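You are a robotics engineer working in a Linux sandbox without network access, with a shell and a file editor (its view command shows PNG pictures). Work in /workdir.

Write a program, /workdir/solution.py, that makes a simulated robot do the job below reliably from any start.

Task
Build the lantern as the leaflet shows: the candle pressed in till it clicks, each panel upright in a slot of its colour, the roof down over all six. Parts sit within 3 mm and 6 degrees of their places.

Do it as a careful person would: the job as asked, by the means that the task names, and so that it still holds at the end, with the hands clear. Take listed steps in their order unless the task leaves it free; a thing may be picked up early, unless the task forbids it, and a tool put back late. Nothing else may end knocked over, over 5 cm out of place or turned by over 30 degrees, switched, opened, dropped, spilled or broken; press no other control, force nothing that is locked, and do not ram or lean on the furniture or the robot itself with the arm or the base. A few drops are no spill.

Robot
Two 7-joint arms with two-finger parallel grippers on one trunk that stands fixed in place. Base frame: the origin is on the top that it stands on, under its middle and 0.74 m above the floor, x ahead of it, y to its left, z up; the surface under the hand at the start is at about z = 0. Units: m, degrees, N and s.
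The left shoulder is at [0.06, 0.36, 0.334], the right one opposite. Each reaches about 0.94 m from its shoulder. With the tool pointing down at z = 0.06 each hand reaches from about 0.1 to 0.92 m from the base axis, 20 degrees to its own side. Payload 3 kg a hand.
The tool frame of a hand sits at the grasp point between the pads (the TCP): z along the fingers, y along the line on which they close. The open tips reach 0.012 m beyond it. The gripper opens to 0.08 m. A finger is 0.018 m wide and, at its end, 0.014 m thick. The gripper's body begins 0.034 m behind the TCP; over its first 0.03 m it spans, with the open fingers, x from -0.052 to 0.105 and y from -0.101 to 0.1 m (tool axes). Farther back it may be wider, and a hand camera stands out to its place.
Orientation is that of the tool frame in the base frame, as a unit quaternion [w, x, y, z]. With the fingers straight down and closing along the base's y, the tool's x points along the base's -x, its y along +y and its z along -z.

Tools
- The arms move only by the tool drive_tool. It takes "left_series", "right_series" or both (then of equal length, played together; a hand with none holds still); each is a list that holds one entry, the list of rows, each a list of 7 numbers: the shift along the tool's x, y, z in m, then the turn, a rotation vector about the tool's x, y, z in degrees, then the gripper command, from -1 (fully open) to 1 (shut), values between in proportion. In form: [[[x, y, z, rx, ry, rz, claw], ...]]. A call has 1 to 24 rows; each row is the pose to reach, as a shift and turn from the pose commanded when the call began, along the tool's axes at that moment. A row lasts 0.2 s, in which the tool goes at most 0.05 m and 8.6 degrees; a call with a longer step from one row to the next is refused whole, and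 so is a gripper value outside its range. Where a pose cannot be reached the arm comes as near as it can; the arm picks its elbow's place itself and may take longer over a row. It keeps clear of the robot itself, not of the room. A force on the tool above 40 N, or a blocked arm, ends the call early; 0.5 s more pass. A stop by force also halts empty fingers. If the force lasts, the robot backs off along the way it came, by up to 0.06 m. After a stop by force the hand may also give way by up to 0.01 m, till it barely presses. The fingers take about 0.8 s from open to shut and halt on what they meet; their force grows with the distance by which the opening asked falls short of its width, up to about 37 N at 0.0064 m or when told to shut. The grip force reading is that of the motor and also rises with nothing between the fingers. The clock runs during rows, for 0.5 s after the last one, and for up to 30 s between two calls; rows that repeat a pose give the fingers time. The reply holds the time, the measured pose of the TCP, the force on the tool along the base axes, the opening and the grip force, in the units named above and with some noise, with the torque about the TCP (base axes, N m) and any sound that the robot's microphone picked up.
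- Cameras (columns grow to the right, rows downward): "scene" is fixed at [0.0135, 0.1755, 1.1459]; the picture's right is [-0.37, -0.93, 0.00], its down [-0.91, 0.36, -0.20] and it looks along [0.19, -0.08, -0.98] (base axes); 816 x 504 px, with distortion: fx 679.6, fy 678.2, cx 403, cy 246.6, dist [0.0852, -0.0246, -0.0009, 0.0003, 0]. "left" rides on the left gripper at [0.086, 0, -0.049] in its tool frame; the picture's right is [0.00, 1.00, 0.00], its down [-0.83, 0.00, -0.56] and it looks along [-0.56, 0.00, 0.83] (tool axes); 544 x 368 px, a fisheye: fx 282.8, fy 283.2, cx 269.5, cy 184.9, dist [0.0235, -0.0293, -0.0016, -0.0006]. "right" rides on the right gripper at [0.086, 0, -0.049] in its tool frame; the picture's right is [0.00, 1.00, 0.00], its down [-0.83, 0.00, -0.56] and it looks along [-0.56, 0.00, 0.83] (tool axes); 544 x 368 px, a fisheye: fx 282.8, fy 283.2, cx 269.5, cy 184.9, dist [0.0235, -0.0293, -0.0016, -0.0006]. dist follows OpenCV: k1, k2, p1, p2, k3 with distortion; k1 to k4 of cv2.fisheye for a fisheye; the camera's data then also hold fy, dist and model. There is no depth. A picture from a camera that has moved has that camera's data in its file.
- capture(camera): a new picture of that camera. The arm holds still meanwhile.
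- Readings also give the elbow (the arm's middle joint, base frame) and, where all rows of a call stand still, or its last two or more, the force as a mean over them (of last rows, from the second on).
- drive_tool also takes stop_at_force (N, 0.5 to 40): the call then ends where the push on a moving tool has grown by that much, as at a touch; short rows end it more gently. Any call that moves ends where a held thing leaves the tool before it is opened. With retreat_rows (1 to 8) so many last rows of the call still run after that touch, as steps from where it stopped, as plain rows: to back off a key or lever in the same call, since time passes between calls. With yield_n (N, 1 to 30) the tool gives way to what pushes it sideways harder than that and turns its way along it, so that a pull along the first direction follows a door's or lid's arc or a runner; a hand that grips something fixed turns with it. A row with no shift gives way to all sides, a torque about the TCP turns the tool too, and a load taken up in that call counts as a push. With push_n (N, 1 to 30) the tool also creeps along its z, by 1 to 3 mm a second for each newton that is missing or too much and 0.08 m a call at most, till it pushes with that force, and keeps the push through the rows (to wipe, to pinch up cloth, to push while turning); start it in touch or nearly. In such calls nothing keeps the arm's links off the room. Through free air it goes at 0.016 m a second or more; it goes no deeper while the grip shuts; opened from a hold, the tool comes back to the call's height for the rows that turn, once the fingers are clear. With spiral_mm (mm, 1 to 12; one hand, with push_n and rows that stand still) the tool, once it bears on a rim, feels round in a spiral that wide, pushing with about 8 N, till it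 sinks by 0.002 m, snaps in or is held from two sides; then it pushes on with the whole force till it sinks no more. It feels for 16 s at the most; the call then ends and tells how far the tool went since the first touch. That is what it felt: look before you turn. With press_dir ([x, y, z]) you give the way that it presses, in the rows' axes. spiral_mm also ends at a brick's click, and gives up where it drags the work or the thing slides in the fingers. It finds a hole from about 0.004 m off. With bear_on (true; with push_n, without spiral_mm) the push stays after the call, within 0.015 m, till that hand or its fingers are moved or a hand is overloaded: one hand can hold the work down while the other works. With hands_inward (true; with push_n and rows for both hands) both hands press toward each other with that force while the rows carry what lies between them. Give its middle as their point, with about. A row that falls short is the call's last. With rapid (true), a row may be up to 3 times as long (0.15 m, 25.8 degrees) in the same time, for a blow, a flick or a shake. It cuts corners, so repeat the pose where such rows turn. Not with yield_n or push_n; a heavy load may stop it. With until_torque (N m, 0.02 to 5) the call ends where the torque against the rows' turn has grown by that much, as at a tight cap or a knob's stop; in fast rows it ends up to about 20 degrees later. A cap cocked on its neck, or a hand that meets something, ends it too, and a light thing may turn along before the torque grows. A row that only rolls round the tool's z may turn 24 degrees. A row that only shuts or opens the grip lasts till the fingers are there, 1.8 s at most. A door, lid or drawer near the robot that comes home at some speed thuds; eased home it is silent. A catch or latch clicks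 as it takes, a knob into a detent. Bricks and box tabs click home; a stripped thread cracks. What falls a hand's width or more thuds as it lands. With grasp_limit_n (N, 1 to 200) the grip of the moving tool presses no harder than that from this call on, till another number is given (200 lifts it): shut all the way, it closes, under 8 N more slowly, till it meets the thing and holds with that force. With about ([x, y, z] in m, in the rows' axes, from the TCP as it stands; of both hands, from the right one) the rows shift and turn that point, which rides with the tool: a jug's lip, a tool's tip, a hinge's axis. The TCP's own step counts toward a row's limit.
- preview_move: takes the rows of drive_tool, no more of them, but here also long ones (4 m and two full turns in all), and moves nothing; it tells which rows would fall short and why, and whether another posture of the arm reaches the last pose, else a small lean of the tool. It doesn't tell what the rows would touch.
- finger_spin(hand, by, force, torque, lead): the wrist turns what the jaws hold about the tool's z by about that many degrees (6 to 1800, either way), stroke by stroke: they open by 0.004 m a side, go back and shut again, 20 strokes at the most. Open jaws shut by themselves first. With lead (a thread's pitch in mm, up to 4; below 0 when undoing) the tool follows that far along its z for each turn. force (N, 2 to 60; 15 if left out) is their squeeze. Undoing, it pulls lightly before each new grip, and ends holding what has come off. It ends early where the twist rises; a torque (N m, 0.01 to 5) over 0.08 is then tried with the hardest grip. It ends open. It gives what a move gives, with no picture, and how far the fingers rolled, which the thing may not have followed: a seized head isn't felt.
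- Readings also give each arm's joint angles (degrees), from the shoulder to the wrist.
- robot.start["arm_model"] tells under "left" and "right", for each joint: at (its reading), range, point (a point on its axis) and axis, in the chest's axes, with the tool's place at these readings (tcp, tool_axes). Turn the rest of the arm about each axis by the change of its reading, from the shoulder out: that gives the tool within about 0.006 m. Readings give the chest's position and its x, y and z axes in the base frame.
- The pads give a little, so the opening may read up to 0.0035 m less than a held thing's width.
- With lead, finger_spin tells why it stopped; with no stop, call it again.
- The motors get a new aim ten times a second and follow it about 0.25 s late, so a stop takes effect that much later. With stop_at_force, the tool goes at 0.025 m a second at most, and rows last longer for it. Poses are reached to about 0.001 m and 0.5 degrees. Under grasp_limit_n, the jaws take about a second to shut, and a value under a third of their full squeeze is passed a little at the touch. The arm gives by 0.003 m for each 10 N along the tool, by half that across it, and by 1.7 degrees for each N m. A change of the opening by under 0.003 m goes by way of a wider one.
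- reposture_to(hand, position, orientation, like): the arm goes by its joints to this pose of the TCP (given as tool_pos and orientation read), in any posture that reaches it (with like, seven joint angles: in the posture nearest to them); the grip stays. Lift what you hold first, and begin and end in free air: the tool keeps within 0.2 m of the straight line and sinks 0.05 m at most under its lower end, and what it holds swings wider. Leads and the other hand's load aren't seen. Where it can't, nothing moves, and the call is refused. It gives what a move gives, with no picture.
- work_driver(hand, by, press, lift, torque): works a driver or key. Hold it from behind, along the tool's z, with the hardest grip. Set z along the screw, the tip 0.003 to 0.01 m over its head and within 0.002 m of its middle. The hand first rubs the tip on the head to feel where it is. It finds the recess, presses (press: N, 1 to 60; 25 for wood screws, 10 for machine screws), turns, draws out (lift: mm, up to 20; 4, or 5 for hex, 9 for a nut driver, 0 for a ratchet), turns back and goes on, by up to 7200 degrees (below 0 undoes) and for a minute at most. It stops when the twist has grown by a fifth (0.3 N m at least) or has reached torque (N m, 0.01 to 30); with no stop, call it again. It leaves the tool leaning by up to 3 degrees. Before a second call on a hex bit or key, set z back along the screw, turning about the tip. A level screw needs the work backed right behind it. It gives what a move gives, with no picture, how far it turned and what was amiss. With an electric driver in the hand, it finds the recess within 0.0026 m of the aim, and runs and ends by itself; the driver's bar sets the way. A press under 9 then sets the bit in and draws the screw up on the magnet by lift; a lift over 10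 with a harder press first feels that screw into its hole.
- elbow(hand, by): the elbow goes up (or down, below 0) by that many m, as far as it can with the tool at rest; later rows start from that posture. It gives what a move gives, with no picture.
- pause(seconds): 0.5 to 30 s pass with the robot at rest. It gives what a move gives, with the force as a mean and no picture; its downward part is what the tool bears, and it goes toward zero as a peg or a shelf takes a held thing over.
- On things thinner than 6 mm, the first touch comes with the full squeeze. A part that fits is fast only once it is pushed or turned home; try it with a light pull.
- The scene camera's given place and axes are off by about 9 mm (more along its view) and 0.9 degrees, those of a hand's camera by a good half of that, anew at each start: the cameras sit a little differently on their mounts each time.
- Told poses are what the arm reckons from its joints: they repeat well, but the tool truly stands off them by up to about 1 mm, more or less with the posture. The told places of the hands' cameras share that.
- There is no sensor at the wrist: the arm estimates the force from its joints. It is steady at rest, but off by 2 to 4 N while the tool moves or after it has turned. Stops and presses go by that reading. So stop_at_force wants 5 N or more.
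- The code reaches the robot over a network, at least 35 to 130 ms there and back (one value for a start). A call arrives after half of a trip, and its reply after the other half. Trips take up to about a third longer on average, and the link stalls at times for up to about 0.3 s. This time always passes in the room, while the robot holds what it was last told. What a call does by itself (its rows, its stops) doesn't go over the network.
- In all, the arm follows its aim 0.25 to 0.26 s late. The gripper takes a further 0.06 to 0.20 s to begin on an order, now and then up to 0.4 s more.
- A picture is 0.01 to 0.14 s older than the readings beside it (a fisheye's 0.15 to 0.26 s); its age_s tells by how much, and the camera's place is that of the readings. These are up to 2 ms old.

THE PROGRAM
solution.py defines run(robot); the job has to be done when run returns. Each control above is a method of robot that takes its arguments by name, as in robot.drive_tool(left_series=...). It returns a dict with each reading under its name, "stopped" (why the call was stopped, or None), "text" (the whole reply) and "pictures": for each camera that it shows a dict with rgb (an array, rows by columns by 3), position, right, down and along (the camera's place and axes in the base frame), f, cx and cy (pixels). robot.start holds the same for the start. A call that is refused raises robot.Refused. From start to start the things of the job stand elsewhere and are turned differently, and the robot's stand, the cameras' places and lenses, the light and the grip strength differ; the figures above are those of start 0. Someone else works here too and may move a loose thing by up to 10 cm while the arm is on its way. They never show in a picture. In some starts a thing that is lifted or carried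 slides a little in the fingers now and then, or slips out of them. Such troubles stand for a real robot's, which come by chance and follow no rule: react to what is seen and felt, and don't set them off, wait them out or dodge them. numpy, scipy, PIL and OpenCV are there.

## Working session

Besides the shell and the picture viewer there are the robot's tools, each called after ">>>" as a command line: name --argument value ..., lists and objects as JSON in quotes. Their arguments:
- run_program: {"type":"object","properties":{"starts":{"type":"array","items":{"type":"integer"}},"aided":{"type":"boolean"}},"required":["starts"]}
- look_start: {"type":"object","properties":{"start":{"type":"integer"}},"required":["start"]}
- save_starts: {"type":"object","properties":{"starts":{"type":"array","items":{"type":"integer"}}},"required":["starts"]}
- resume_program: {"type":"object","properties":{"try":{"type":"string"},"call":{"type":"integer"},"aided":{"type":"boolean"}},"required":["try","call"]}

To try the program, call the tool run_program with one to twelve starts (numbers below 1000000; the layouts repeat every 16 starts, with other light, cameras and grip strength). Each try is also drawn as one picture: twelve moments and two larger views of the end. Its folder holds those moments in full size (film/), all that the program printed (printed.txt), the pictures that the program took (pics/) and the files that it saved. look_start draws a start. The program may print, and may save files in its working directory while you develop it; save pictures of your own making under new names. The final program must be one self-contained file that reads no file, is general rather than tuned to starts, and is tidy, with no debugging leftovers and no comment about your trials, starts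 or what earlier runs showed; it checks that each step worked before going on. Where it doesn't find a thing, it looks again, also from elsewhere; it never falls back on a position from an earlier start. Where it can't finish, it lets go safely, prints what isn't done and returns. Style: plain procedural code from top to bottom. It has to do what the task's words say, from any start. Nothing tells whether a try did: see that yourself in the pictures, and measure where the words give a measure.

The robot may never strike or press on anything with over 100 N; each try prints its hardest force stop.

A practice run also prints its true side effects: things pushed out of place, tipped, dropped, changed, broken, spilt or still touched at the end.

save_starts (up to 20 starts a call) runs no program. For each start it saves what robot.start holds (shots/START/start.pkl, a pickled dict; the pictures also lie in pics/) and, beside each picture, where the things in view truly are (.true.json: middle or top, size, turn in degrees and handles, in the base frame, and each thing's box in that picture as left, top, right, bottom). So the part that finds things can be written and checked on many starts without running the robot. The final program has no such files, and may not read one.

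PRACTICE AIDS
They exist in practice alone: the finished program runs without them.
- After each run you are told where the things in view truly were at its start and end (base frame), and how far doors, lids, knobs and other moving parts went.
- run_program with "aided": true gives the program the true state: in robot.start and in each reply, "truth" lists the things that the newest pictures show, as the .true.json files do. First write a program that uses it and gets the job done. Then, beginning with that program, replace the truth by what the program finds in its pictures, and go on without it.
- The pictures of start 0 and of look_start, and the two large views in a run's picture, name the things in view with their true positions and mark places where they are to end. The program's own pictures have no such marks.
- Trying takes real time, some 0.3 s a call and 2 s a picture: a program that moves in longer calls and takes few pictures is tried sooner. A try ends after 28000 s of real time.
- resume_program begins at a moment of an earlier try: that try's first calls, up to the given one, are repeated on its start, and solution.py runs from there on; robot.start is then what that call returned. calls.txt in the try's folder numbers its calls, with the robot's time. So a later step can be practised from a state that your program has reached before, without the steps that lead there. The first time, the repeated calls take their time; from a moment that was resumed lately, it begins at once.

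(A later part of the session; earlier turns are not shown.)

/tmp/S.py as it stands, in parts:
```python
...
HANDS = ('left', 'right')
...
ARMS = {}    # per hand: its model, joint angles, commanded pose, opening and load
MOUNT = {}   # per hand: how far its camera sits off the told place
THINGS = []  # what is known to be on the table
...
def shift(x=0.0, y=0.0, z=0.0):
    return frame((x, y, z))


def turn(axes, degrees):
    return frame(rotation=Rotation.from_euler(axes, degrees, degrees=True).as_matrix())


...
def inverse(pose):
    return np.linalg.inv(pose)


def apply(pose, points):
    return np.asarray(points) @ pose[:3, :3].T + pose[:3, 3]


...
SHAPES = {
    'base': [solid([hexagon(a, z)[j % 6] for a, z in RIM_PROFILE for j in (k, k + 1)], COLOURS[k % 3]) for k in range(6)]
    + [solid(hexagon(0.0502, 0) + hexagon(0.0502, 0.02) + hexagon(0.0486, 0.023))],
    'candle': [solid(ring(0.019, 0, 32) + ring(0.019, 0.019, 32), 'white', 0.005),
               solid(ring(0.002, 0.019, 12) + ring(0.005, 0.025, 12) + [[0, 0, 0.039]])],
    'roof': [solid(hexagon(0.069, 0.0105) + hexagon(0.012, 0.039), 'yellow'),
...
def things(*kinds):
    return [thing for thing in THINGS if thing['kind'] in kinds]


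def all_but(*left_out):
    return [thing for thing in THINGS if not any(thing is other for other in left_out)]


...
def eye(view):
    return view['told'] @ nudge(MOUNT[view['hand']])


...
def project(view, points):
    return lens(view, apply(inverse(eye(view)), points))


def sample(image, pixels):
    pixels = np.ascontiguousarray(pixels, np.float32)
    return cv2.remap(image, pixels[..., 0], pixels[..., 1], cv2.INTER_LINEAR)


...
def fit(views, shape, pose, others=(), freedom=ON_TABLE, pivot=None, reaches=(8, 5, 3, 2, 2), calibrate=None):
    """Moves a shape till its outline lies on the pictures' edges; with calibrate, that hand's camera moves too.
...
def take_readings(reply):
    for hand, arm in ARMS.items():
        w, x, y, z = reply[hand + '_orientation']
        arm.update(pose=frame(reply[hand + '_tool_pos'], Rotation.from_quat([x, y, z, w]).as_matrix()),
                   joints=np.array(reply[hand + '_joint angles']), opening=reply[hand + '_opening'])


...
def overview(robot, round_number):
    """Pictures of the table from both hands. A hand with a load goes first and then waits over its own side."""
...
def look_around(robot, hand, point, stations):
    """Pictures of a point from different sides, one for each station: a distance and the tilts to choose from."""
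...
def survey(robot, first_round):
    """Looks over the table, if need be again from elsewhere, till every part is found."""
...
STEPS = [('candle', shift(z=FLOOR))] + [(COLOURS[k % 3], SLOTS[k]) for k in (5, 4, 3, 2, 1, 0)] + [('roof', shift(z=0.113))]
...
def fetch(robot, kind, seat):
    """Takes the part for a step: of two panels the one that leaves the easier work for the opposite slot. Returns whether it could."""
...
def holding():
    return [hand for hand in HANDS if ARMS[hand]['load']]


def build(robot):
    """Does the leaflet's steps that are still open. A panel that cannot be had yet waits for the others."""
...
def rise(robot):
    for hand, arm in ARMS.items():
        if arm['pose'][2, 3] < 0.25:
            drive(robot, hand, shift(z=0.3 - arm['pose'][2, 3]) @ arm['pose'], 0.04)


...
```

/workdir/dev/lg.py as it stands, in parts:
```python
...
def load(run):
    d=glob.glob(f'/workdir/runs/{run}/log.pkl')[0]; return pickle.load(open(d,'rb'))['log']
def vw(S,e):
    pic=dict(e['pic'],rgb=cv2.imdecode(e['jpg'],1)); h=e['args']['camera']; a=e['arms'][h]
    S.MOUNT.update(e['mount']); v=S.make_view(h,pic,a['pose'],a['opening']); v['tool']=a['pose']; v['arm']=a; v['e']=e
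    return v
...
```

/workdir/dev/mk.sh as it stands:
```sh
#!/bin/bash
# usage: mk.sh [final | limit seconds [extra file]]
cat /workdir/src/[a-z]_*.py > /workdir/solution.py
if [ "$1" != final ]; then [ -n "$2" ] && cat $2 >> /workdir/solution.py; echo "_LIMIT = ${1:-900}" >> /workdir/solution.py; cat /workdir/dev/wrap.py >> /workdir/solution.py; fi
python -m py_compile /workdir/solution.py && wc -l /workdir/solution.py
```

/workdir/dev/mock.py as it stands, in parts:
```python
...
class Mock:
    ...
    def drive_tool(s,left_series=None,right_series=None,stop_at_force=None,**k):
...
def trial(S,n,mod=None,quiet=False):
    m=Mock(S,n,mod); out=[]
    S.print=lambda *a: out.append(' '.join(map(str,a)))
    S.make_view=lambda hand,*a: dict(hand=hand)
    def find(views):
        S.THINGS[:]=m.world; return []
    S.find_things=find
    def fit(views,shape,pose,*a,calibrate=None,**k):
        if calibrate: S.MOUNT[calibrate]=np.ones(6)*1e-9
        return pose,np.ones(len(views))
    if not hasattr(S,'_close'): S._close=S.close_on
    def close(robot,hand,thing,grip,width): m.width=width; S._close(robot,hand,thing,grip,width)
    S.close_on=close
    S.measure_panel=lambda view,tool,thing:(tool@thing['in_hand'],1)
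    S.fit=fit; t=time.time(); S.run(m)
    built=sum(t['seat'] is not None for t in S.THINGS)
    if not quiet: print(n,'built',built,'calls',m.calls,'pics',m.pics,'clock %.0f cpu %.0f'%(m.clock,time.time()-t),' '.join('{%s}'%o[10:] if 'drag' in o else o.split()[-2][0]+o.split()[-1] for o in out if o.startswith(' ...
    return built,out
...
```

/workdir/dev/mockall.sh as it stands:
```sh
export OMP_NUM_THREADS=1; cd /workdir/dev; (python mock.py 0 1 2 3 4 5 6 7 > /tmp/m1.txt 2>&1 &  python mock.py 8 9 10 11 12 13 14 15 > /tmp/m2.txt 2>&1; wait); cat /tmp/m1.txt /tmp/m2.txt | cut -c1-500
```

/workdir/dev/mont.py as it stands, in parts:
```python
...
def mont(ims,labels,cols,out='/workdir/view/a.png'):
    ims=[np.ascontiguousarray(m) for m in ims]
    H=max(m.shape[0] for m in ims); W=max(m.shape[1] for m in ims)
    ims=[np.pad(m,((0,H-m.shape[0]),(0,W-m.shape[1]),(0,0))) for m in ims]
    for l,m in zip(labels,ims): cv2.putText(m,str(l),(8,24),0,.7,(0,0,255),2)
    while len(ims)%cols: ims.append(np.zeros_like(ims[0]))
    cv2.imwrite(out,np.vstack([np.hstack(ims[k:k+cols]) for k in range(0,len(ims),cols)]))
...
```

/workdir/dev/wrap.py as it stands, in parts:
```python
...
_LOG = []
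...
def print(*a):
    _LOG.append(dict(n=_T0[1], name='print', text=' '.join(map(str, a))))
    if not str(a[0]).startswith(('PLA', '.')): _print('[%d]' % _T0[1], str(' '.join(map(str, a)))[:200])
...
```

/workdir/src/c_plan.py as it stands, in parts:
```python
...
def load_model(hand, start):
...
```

```bash
cd /workdir/dev; cat > x5.py <<'E'

def run(robot):
    THINGS.clear()
    for hand in HANDS:
        ARMS[hand] = dict(model=load_model(hand, robot.start), claw=-1.0, load=None, shunned=[])
        MOUNT[hand] = np.zeros(6)
    take_readings(robot.start)
    rise(robot); survey(robot, 0)
    rng = np.random.default_rng(int(abs(things('base')[0]['pose'][0, 3]) * 1e4))
    for kind, seat in STEPS[:4] + STEPS[-1:]:
        try:
            if not fetch(robot, kind, seat): continue
            hand = holding()[0]; arm = ARMS[hand]; thing = arm['load']
            t = rng.choice([0, 0.25, 0.5, 0.8])
            d = t * (things('base')[0]['pose'][:2, 3] - arm['pose'][:2, 3]); d *= min(1, 0.15 / (np.linalg.norm(d) + 1e-9))
            goal = shift(*d, 0.02 * t) @ arm['pose'] @ turn('y', rng.uniform(-8, 8)) @ turn('x', rng.uniform(-8, 8))
            arm['load'] = None; THINGS[:] = all_but(thing)
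            start = arm['pose']; rel = inverse(start) @ goal
            whole = np.r_[rel[:3, 3], Rotation.from_matrix(rel[:3, :3]).as_rotvec(degrees=True)]
            claw = 1 - (thing['width'] + 0.006) / 0.04
            rows = [[*(whole * k / 8).tolist(), 1 if k < 6 else claw] for k in range(1, 9)] + [[*whole.tolist(), claw]] * 3
            arm['claw'] = claw
            take_readings(robot.drive_tool(**{hand + '_series': [rows]}))
            print('.dropped', kind, t, arm['pose'][:3, 3].round(3))
        except Trouble as trouble:
            print(trouble)
    rise(robot)
    overview(robot, 0); overview(robot, 1)
    T = {}
    for e in _LOG[-60:]:
        if e['name'] == 'capture':
            for t in e['reply'].get('truth', []):
                if 'leaflet' not in t['name'] and 'carton' not in t['name'] and (t.get('tilt') or 0) > 5: T[t['name'], tuple(np.round(t['centre'], 2))] = t
    for t in T.values():
        print('.fallen', t['name'], t['centre'], t.get('tilt'))
        try:
            hand = 'left' if t['centre'][1] > 0 else 'right'
            look_around(robot, hand, np.array(t['centre']), [(0.24, (0, 15, 30, -15))] * 3)
        except Trouble as trouble:
            print(trouble)
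E
cat /tmp/mock.txt; ./mk.sh 3000 x5.py
```

```text
Traceback (most recent call last):
  File "/workdir/dev/mock.py", line 59, in <module>
    for n in map(int,sys.argv[1:]): trial(S,n)
                                    ~~~~~^^^^^
  File "/workdir/dev/mock.py", line 53, in trial
    S.fit=fit; t=time.time(); S.run(m)
                              ~~~~~^^^
  File "/tmp/S.py", line 1188, in run
    survey(robot, attempt)
    ~~~~~~^^^^^^^^^^^^^^^^
  File "/tmp/S.py", line 798, in survey
    views += overview(robot, round_number)
             ~~~~~~~~^^^^^^^^^^^^^^^^^^^^^
  File "/tmp/S.py", line 707, in overview
    views[-1]['fingers'] += [(load['shape'], load['pose'])] if load else []
    ~~~~~~~~~^^^^^^^^^^^
KeyError: 'fingers'
Traceback (most recent call last):
  File "/workdir/dev/mock.py", line 59, in <module>
    for n in map(int,sys.argv[1:]): trial(S,n)
                                    ~~~~~^^^^^
  File "/workdir/dev/mock.py", line 53, in trial
    S.fit=fit; t=time.time(); S.run(m)
                              ~~~~~^^^
  File "/tmp/S.py", line 1188, in run
    survey(robot, attempt)
    ~~~~~~^^^^^^^^^^^^^^^^
  File "/tmp/S.py", line 798, in survey
    views += overview(robot, round_number)
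             ~~~~~~~~^^^^^^^^^^^^^^^^^^^^^
  File "/tmp/S.py", line 707, in overview
    views[-1]['fingers'] += [(load['shape'], load['pose'])] if load else []
    ~~~~~~~~~^^^^^^^^^^^
KeyError: 'fingers'
1283 /workdir/solution.py
```

```bash
cd /workdir/dev; sed -i 's/S.make_view=lambda hand,\*a: dict(hand=hand)/S.make_view=lambda hand,*a: dict(hand=hand,fingers=[])/' mock.py; python - <<'E'
import sys; sys.path.insert(0,'/workdir/dev')
from lg import *
for run in ('018_start9','013_start3','011_start3','010_start3'):
    try: L=load(run)
    except Exception as x: print(run,x); continue
    s=set()
    for e in L:
        if e['name']=='capture':
            for t in e['reply'].get('truth',[]):
                k=tuple(t.keys())
                if k not in s: s.add(k); print(run,t)
E
bash mockall.sh
```

```text
018_start9 {'name': 'lantern base', 'centre': [0.175, -0.173, 0.012], 'size': [0.152, 0.132, 0.023], 'yaw': 157.0, 'tilt': 0, 'foot_top_z': [0.0, 0.023]}
0 built 8 calls 199 pics 46 clock 315 cpu 39 l1.2 {holder [ 3.5 20.   0.4] [0.03  0.001] -12 5.3} r0.7 r0.3 l3.3 r2.0 r0.5 r0.6 l1.4 []
1 built 8 calls 193 pics 44 clock 316 cpu 29 r2.1 r1.6 r0.7 r3.5 l1.2 l1.8 r1.4 l1.8 []
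2 built 8 calls 181 pics 44 clock 289 cpu 29 l1.4 l0.7 r1.1 r0.6 r1.1 r0.4 r1.1 l1.1 []
3 built 8 calls 184 pics 44 clock 298 cpu 31 r1.4 r0.9 l1.1 l0.7 l0.5 l0.6 r1.3 l2.5 []
4 built 8 calls 201 pics 46 clock 320 cpu 54 r1.4 {base [ 0.9 20.   2.8  0.2  0.1  0.2] [0.045 0.   ] 0 5.0} r1.5 l1.4 r2.7 r0.4 r0.9 r0.4 l1.5 []
5 built 8 calls 203 pics 46 clock 329 cpu 40 l3.7 {holder [ 2.3 20.   5.6] [ 0.028 -0.011] 12 5.8} l0.9 l0.7 r3.8 r2.2 l1.5 l0.8 l1.8 []
6 built 8 calls 177 pics 44 clock 289 cpu 30 l0.5 l0.4 l0.5 r1.0 r0.6 l0.8 l1.1 r1.3 []
7 built 8 calls 184 pics 44 clock 302 cpu 26 l1.8 r2.5 l1.3 l1.3 l1.5 l1.0 r3.0 r1.7 []
8 built 8 calls 193 pics 46 clock 317 cpu 51 l0.6 {base [20.  20.   3.1  0.2  0.3  0.4] [0.061 0.035] 0 9.2} l1.7 l3.0 r1.7 r1.5 l1.1 l3.6 r2.9 []
9 built 8 calls 201 pics 46 clock 329 cpu 52 l1.3 {base [ 3.4  0.4  0.2  0.3 20.  20. ] [0.061 0.035] 0 9.9} r3.7 l1.3 r2.7 l0.8 l2.9 l4.8 r2.1 []
10 built 8 calls 205 pics 46 clock 341 cpu 33 r1.5 {holder [ 0.3 20.   0.2] [0.029 0.009] -12 5.2} l1.4 r1.8 r1.1 r2.5 r1.5 l3.6 l4.9 ['there is no free way for the right arm']
11 built 8 calls 187 pics 44 clock 302 cpu 28 l1.7 r0.9 r0.7 r1.7 l0.8 r1.2 r0.5 l1.9 []
12 built 8 calls 183 pics 44 clock 305 cpu 30 l0.2 l0.5 l0.4 l0.9 r3.6 l0.9 l1.6 r2.6 []
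13 built 8 calls 180 pics 44 clock 286 cpu 28 l1.3 r1.2 r0.8 r1.2 l0.9 l0.5 l0.7 l2.4 []
14 built 8 calls 187 pics 44 clock 302 cpu 25 l0.9 l0.5 l2.3 r4.5 r1.6 l1.3 l0.4 l1.8 []
15 built 8 calls 200 pics 46 clock 330 cpu 53 l3.2 {base [ 0.2  0.2  0.2  0.2  0.2 20. ] [0.039 0.022] 0 3.9} l0.4 l3.1 r1.5 r5.0 l1.4 l2.5 r2.5 []
```

>>> run_program --starts '[2,3,6,11,12,13]' --aided true

```text
start 2: the program ran to its end; ended at 273 s after 146 calls; force stops 0; side effects: none; picture: runs/019_start2/film.png
truly, at the start (base frame, m): lantern base middle [0.247, -0.003, 0.012], turned -104.0 degrees; pink panel middle [0.277, 0.166, 0.064], turned -93.0 degrees; orange panel middle [0.286, 0.338, 0.064], turned -93.0 degrees; green panel middle [0.388, 0.345, 0.064], turned -90.0 degrees; pink panel middle [0.388, 0.259, 0.064], turned -90.0 degrees; orange panel middle [0.389, 0.173, 0.064], turned -90.0 degrees; green panel middle [0.282, 0.252, 0.064], turned -93.0 degrees; lantern roof middle [0.179, -0.23, 0.034], turned -178.0 degrees; battery candle middle [0.395, 0.01, 0.02], turned -23.0 degrees; leaflet middle [0.555, 0.096, 0.133], turned -87.0 degrees; candle carton middle [0.64, 0.485, 0.035], turned -84.0 degrees; panel holder middle [0.388, 0.259, 0.012], turned -90.0 degrees; panel holder middle [0.282, 0.252, 0.012], turned -93.0 degrees
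truly, at the end (base frame, m): lantern base middle [0.247, -0.003, 0.012], turned -104.0 degrees; pink panel middle [0.277, 0.166, 0.064], turned -93.0 degrees; orange panel middle [0.292, 0.239, 0.063], turned -97.0 degrees; green panel middle [0.387, 0.345, 0.064], turned -89.0 degrees; pink panel middle [0.348, 0.069, 0.013], turned -172.0 degrees; orange panel middle [0.389, 0.173, 0.064], turned -89.0 degrees; lantern roof middle [0.19, -0.191, 0.034], turned -178.0 degrees; battery candle middle [0.37, 0.006, 0.02], turned -24.0 degrees; leaflet middle [0.555, 0.096, 0.133], turned -87.0 degrees; panel holder middle [0.282, 0.252, 0.012], turned -93.0 degrees; panel holder middle [0.388, 0.259, 0.012], turned -89.0 degrees; saffron box middle [0.2, -0.945, 0.01], turned -82.0 degrees; cardamom box middle [0.32, -0.965, 0.01], turned -96.0 degrees
[76] the green panel is not where it was
calls 146 wall 283 began 11:42:10 built 0

start 3: the program ran to its end; ended at 350 s after 180 calls; force stops 0; side effects: none; picture: runs/019_start3/film.png
truly, at the start (base frame, m): lantern base middle [0.343, -0.218, 0.012], turned -19.0 degrees; pink panel middle [0.205, -0.001, 0.064], turned -95.0 degrees; orange panel middle [0.22, 0.171, 0.064], turned -95.0 degrees; green panel middle [0.428, 0.209, 0.064], turned -116.0 degrees; pink panel middle [0.39, 0.132, 0.064], turned -116.0 degrees; orange panel middle [0.352, 0.054, 0.064], turned -116.0 degrees; green panel middle [0.213, 0.085, 0.064], turned -95.0 degrees; lantern roof middle [0.256, -0.431, 0.034], turned 99.0 degrees; battery candle middle [0.442, -0.395, 0.02], turned -163.0 degrees; candle carton middle [0.64, 0.335, 0.035], turned -84.0 degrees; leaflet middle [0.596,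 -0.15, 0.133], turned -86.0 degrees; panel holder middle [0.39, 0.132, 0.012], turned -116.0 degrees; lantern kit carton middle [0.63, -0.595, 0.075], turned -94.0 degrees
truly, at the end (base frame, m): lantern base middle [0.343, -0.218, 0.012], turned -19.0 degrees; pink panel middle [0.206, -0.001, 0.064], turned -95.0 degrees; orange panel middle [0.22, 0.171, 0.064], turned -95.0 degrees; green panel middle [0.428, 0.209, 0.064], turned -116.0 degrees; pink panel middle [0.355, 0.014, 0.033], turned 64.0 degrees; orange panel middle [0.331, -0.044, 0.027], turned 85.0 degrees; green panel middle [0.299, 0.061, 0.006], turned -7.0 degrees; lantern roof middle [0.291, -0.34, 0.045], turned 98.0 degrees; battery candle middle [0.391, -0.303, 0.02], turned -164.0 degrees; salt cup middle [0.28, 0.8, 0.018], turned -90.0 degrees; cardamom cup middle [0.26, 0.895, 0.018], turned -90.0 degrees; chili cup middle [0.37, 0.785, 0.018], turned -90.0 degrees; turmeric cup middle [0.35, 0.875, 0.018], turned -90.0 degrees; leaflet middle [0.596, -0.15, 0.133], turned -86.0 degrees; mustard seed cup middle [0.35, 0.965, 0.018], turned -90.0 degrees; cumin cup middle [0.435, 0.915, 0.018], turned -90.0 degrees
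calls 180 wall 335 began 11:42:36 built 0

start 6: the program ran to its end; ended at 297 s after 158 calls; force stops 0; side effects: none; picture: runs/019_start6/film.png
truly, at the start (base frame, m): lantern base middle [0.335, -0.149, 0.012], turned -130.0 degrees; pink panel middle [0.294, 0.039, 0.064], turned -65.0 degrees; orange panel middle [0.22, 0.195, 0.064], turned -65.0 degrees; green panel middle [0.384, 0.197, 0.064], turned -90.0 degrees; pink panel middle [0.383, 0.111, 0.064], turned -90.0 degrees; orange panel middle [0.383, 0.025, 0.064], turned -90.0 degrees; green panel middle [0.257, 0.117, 0.064], turned -65.0 degrees; lantern roof middle [0.404, -0.539, 0.034], turned 47.0 degrees; battery candle middle [0.163, -0.175, 0.02], turned -88.0 degrees; leaflet middle [0.598, -0.039, 0.133], turned -93.0 degrees; panel holder middle [0.383, 0.111, 0.012], turned -90.0 degrees; candle carton middle [0.64, 0.335, 0.035], turned -84.0 degrees; panel holder middle [0.257, 0.117, 0.012], turned -65.0 degrees; lantern kit carton middle [0.63, -0.595, 0.075], turned -94.0 degrees
truly, at the end (base frame, m): lantern base middle [0.335, -0.149, 0.012], turned -130.0 degrees; pink panel middle [0.36, -0.045, 0.005], turned -114.0 degrees; orange panel middle [0.178, 0.164, 0.005], turned 26.0 degrees; green panel middle [0.387, 0.102, 0.081], turned -90.0 degrees; pink panel middle [0.383, 0.111, 0.064], turned -90.0 degrees; orange panel middle [0.382, 0.025, 0.064], turned -90.0 degrees; green panel middle [0.256, 0.117, 0.064], turned -65.0 degrees; lantern roof middle [0.376, -0.431, 0.034], turned 46.0 degrees; battery candle middle [0.193, -0.169, 0.02], turned -90.0 degrees; panel holder middle [0.256, 0.117, 0.012], turned -65.0 degrees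; panel holder middle [0.383, 0.111, 0.012], turned -90.0 degrees; saffron box middle [0.2, -1.095, 0.01], turned -82.0 degrees; leaflet middle [0.598, -0.039, 0.133], turned -93.0 degrees; cardamom box middle [0.32, -1.115, 0.01], turned -96.0 degrees
calls 158 wall 313 began 11:42:11 built 0

start 11: the program ran to its end; ended at 315 s after 171 calls; force stops 0; side effects: none; picture: runs/019_start11/film.png
truly, at the start (base frame, m): lantern base middle [0.35, -0.149, 0.012], turned 59.0 degrees; pink panel middle [0.257, 0.079, 0.064], turned -107.0 degrees; orange panel middle [0.308, 0.243, 0.064], turned -107.0 degrees; green panel middle [0.4, 0.293, 0.064], turned -92.0 degrees; pink panel middle [0.396, 0.207, 0.064], turned -92.0 degrees; orange panel middle [0.393, 0.121, 0.064], turned -92.0 degrees; green panel middle [0.283, 0.161, 0.064], turned -107.0 degrees; lantern roof middle [0.245, -0.355, 0.034], turned -175.0 degrees; battery candle middle [0.127, -0.077, 0.02], turned -146.0 degrees; leaflet middle [0.578, -0.078, 0.133], turned -94.0 degrees; candle carton middle [0.64, 0.385, 0.035], turned -84.0 degrees; lantern kit carton middle [0.63, -0.545, 0.075], turned -94.0 degrees; panel holder middle [0.396, 0.207, 0.012], turned -92.0 degrees
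truly, at the end (base frame, m): lantern base middle [0.35, -0.149, 0.012], turned 59.0 degrees; pink panel middle [0.258, 0.078, 0.064], turned -106.0 degrees; orange panel middle [0.368, 0.257, 0.014], turned -2.0 degrees; green panel middle [0.347, 0.352, 0.002], turned -56.0 degrees; pink panel middle [0.359, 0.173, 0.014], turned 3.0 degrees; orange panel middle [0.396, 0.121, 0.064], turned -92.0 degrees; green panel middle [0.282, 0.161, 0.064], turned -106.0 degrees; lantern roof middle [0.304, -0.29, 0.041], turned -163.0 degrees; battery candle middle [0.157, -0.079, 0.02], turned -147.0 degrees; salt cup middle [0.28, 0.85, 0.018], turned -90.0 degrees; chili cup middle [0.37, 0.835, 0.018], turned -90.0 degrees; cardamom cup middle [0.26, 0.945, 0.018], turned -90.0 degrees; leaflet middle [0.578, -0.078, 0.133], turned -94.0 degrees; turmeric cup middle [0.35, 0.925, 0.018], turned -90.0 degrees; lantern kit carton middle [0.63, -0.545, 0.075], turned -94.0 degrees; mustard seed cup middle [0.35, 1.015, 0.018], turned -90.0 degrees
calls 171 wall 316 began 11:42:34 built 0

start 12: the program ran to its end; ended at 281 s after 154 calls; force stops 0; side effects: none; picture: runs/019_start12/film.png
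truly, at the start (base frame, m): lantern base middle [0.279, -0.161, 0.012], turned 167.0 degrees; pink panel middle [0.21, -0.018, 0.064], turned -70.0 degrees; orange panel middle [0.153, 0.144, 0.064], turned -70.0 degrees; green panel middle [0.402, 0.206, 0.064], turned -99.0 degrees; pink panel middle [0.388, 0.121, 0.064], turned -99.0 degrees; orange panel middle [0.374, 0.036, 0.064], turned -99.0 degrees; green panel middle [0.182, 0.063, 0.064], turned -70.0 degrees; lantern roof middle [0.254, -0.474, 0.034], turned 166.0 degrees; battery candle middle [0.376, -0.333, 0.02], turned -84.0 degrees; leaflet middle [0.598, -0.211, 0.133], turned -87.0 degrees; panel holder middle [0.388, 0.121, 0.012], turned -99.0 degrees; lantern kit carton middle [0.63, -0.595, 0.075], turned -94.0 degrees; candle carton middle [0.64, 0.335, 0.035], turned -84.0 degrees
truly, at the end (base frame, m): lantern base middle [0.279, -0.161, 0.012], turned 167.0 degrees; pink panel middle [0.322, -0.058, 0.002], turned -136.0 degrees; orange panel middle [0.152, 0.144, 0.064], turned -70.0 degrees; green panel middle [0.309, -0.001, 0.006], turned 28.0 degrees; pink panel middle [0.389, 0.121, 0.064], turned -100.0 degrees; orange panel middle [0.377, 0.045, 0.025], turned 37.0 degrees; green panel middle [0.181, 0.063, 0.064], turned -70.0 degrees; lantern roof middle [0.255, -0.468, 0.034], turned 166.0 degrees; battery candle middle [0.323, -0.242, 0.02], turned -82.0 degrees; panel holder middle [0.389, 0.121, 0.012], turned -100.0 degrees; panel holder middle [0.181, 0.063, 0.012], turned -70.0 degrees; leaflet middle [0.598, -0.211, 0.133], turned -87.0 degrees; candle carton middle [0.64, 0.335, 0.035], turned -84.0 degrees; saffron box middle [0.2, -1.095, 0.01], turned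 -82.0 degrees; cardamom box middle [0.32, -1.115, 0.01], turned -96.0 degrees
calls 154 wall 289 began 11:42:10 built 0

start 13: the program ran to its end; ended at 309 s after 170 calls; force stops 0; side effects: none; picture: runs/019_start13/film.png
truly, at the start (base frame, m): lantern base middle [0.349, -0.195, 0.012], turned 97.0 degrees; pink panel middle [0.272, 0.057, 0.064], turned -89.0 degrees; orange panel middle [0.27, 0.229, 0.064], turned -89.0 degrees; green panel middle [0.39, 0.157, 0.064], turned -77.0 degrees; pink panel middle [0.409, 0.073, 0.064], turned -77.0 degrees; orange panel middle [0.428, -0.011, 0.064], turned -77.0 degrees; green panel middle [0.271, 0.143, 0.064], turned -89.0 degrees; lantern roof middle [0.217, -0.394, 0.034], turned -93.0 degrees; battery candle middle [0.172, -0.025, 0.02], turned 55.0 degrees; leaflet middle [0.604, -0.217, 0.133], turned -91.0 degrees; candle carton middle [0.64, 0.335, 0.035], turned -84.0 degrees; panel holder middle [0.409, 0.073, 0.012], turned -77.0 degrees; panel holder middle [0.271, 0.143, 0.012], turned -89.0 degrees
truly, at the end (base frame, m): lantern base middle [0.349, -0.195, 0.012], turned 97.0 degrees; pink panel middle [0.225, -0.152, 0.014], turned -78.0 degrees; orange panel middle [0.32, 0.211, 0.006], turned 170.0 degrees; green panel middle [0.39, 0.157, 0.064], turned -77.0 degrees; pink panel middle [0.409, 0.073, 0.064], turned -77.0 degrees; orange panel middle [0.428, -0.011, 0.064], turned -77.0 degrees; green panel middle [0.348, 0.171, 0.017], turned -7.0 degrees; lantern roof middle [0.281, -0.32, 0.034], turned -86.0 degrees; battery candle middle [0.238, -0.089, 0.02], turned 57.0 degrees; salt cup middle [0.28, 0.8, 0.018], turned -90.0 degrees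; panel holder middle [0.409, 0.073, 0.012], turned -77.0 degrees; leaflet middle [0.604, -0.217, 0.133], turned -91.0 degrees; cardamom cup middle [0.26, 0.895, 0.018], turned -90.0 degrees; chili cup middle [0.37, 0.785, 0.018], turned -90.0 degrees; turmeric cup middle [0.35, 0.875, 0.018], turned -90.0 degrees; panel holder middle [0.268, 0.143, 0.012], turned -91.0 degrees
calls 170 wall 327 began 11:42:10 built 0
```

```bash
cd /workdir/dev; cat > /tmp/a.py <<'E'
import sys; sys.path.insert(0,'/workdir/dev')
from lg import *
ims=[];lab=[]
for s in (2,3,6,11,12,13):
    L=load(f'019_start{s}')
    fl=[e for e in L if e['name']=='print' and e['text'].startswith('.fallen')]
    for f in fl:
        print(s,f['n'],f['text'])
        c=[e for e in L if e['name']=='capture' and e['n']>f['n']]
        if c: ims.append(cv2.imdecode(c[0]['jpg'],1)[:,:,::-1]); lab.append(f"{s}:{c[0]['n']} {f['text'][8:14]}")
mont(ims,lab,4)
E
python /tmp/a.py; cat mont.py
```

```text
2 130 .fallen orange panel [0.292, 0.239, 0.063] 8
2 140 .fallen pink panel [0.348, 0.069, 0.013] 79
3 140 .fallen pink panel [0.355, 0.014, 0.033] 90
3 150 .fallen orange panel [0.331, -0.044, 0.027] 90
3 160 .fallen green panel [0.299, 0.061, 0.006] 90
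3 170 .fallen lantern roof [0.291, -0.34, 0.045] 11
6 141 .fallen pink panel [0.36, -0.045, 0.005] 90
6 147 .fallen orange panel [0.178, 0.164, 0.005] 90
11 138 .fallen orange panel [0.368, 0.257, 0.014] 90
11 148 .fallen green panel [0.347, 0.352, 0.002] 90
11 154 .fallen pink panel [0.359, 0.173, 0.014] 90
11 161 .fallen lantern roof [0.304, -0.29, 0.041] 6
12 131 .fallen pink panel [0.322, -0.058, 0.002] 90
12 137 .fallen green panel [0.309, -0.001, 0.006] 89
12 144 .fallen orange panel [0.377, 0.045, 0.025] 90
13 134 .fallen pink panel [0.259, -0.219, 0.018] 75
13 140 .fallen orange panel [0.32, 0.211, 0.006] 90
13 152 .fallen green panel [0.348, 0.171, 0.017] 85
13 160 .fallen pink panel [0.225, -0.152, 0.014] 84
import pickle,numpy as np,cv2,sys
def mont(ims,labels,cols,out='/workdir/view/a.png'):
    ims=[np.ascontiguousarray(m) for m in ims]
    H=max(m.shape[0] for m in ims); W=max(m.shape[1] for m in ims)
    ims=[np.pad(m,((0,H-m.shape[0]),(0,W-m.shape[1]),(0,0))) for m in ims]
    for l,m in zip(labels,ims): cv2.putText(m,str(l),(8,24),0,.7,(0,0,255),2)
    while len(ims)%cols: ims.append(np.zeros_like(ims[0]))
    cv2.imwrite(out,np.vstack([np.hstack(ims[k:k+cols]) for k in range(0,len(ims),cols)]))
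if __name__=='__main__':
    L=pickle.load(open(sys.argv[1],'rb')); idx=[int(a) for a in sys.argv[3:]]
    mont([L[i]['pic']['rgb'][:,:,::-1] for i in idx],idx,int(sys.argv[2]))
```

View /workdir/view/a.png

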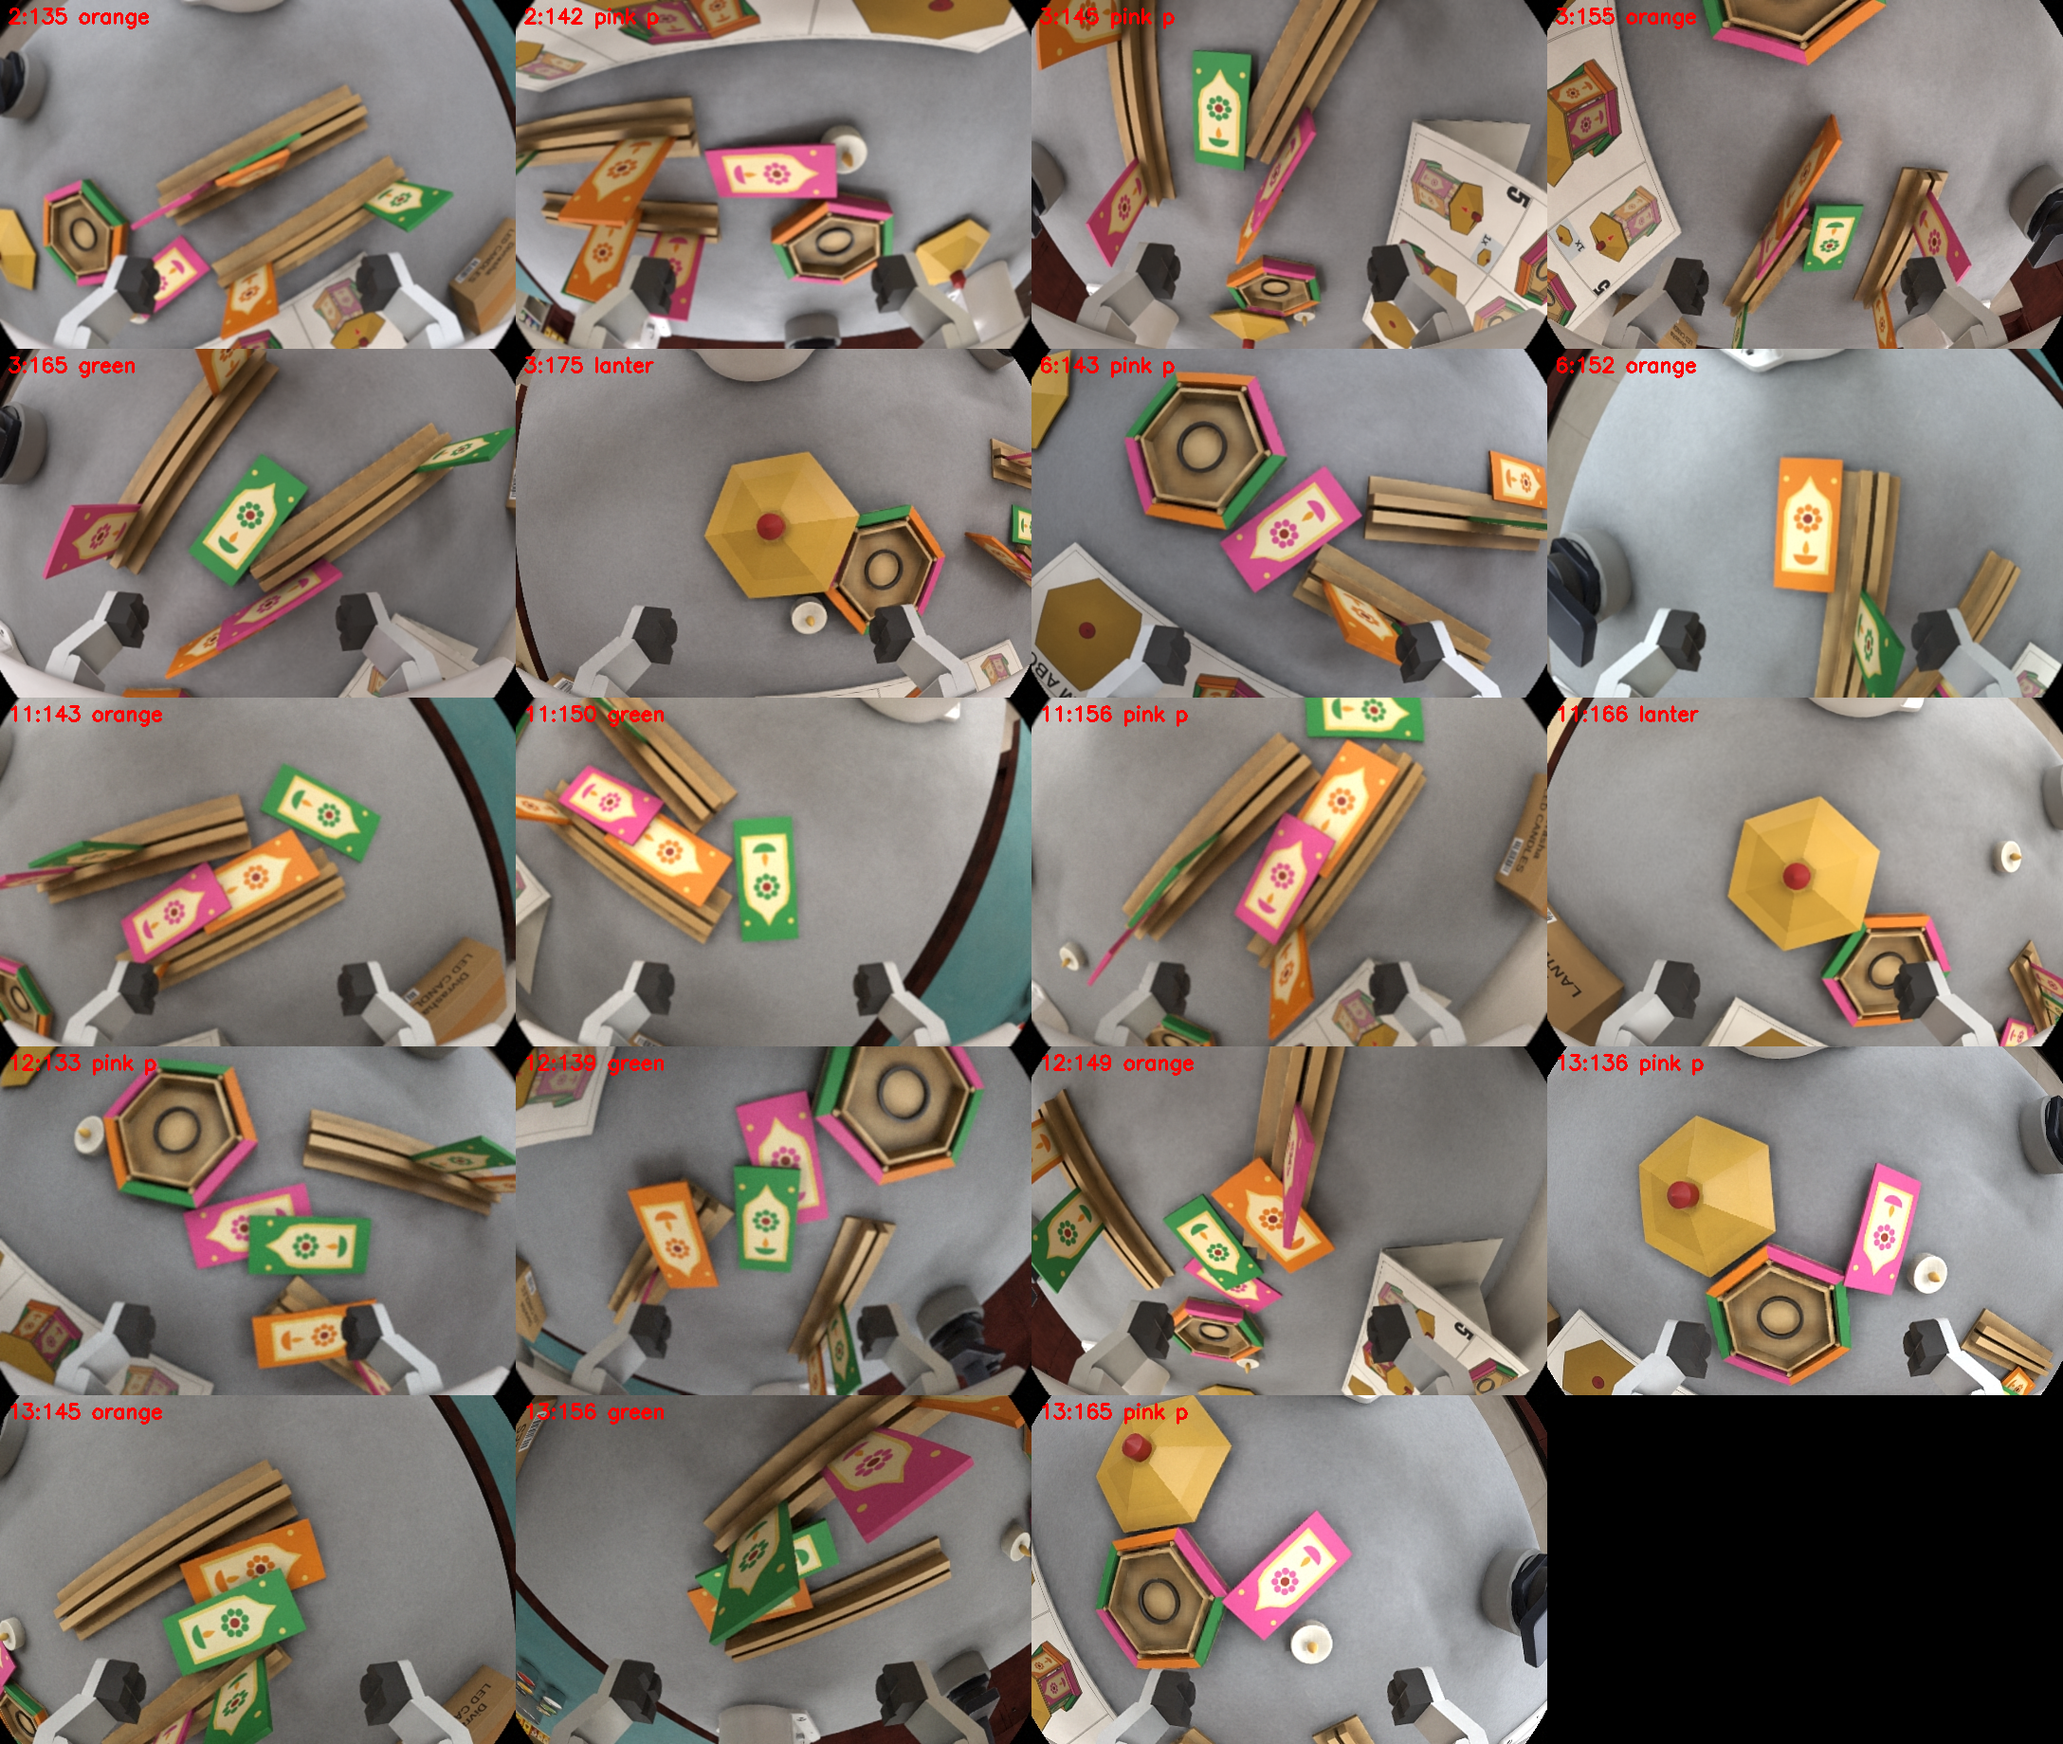

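```bash
cd /workdir/dev; cat > /tmp/a.py <<'E'
import sys; sys.path.insert(0,'/workdir/dev')
from lg import *
S=build('ab'); ims=[]
L=load('019_start11'); es=[e for e in L if e['name']=='capture' and 148<e['n']<=154]
vs=[vw(S,e) for e in es]; print([e['n'] for e in es])
best=None
for yw in range(0,360,10):
    P=S.shift(.347,.352,.00175)@S.turn('z',yw)@S.turn('x',90)@S.shift(z=-.0575)
    P,sh=S.fit(vs,S.SHAPES['green'],P,freedom=np.array([.01]*3+[.1]*3),reaches=(10,6,3,2))
    if best is None or sh.mean()>best[0]: best=(sh.mean(),P)
print(best); P=best[1]
x,z=np.meshgrid(np.arange(-.035,.035,.000125),np.arange(.125,-.01,-.000125))
for v in vs:
    side=np.sign(S.apply(S.inverse(P),S.eye(v)[:3,3])[1])
    im=S.sample(v['image'],S.project(v,S.apply(P,np.stack([x,0*x+side*.00175,z],-1))))
    im=np.ascontiguousarray(np.clip(im[:,:,::-1],0,255).astype(np.uint8))
    for k in range(0,120,10): y=int((.125-k/1000)/.000125); cv2.line(im,(0,y),(600,y),(0,0,0)); cv2.putText(im,str(k),(0,y),0,.6,(0,0,255),2)
    for k in range(-20,30,10): c=int((k/1000+.035)/.000125); cv2.line(im,(c,0),(c,1100),(0,0,0))
    ims.append(im)
mont(ims[:2],['',''],2)
E
python /tmp/a.py
```

```text
[150, 152, 154]
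(np.float64(0.9559624697336563), array([[ 0.563, -0.005, -0.827,  0.394],
       [-0.827, -0.004, -0.563,  0.385],
       [-0.   ,  1.   , -0.007,  0.003],
       [ 0.   ,  0.   ,  0.   ,  1.   ]]))
```

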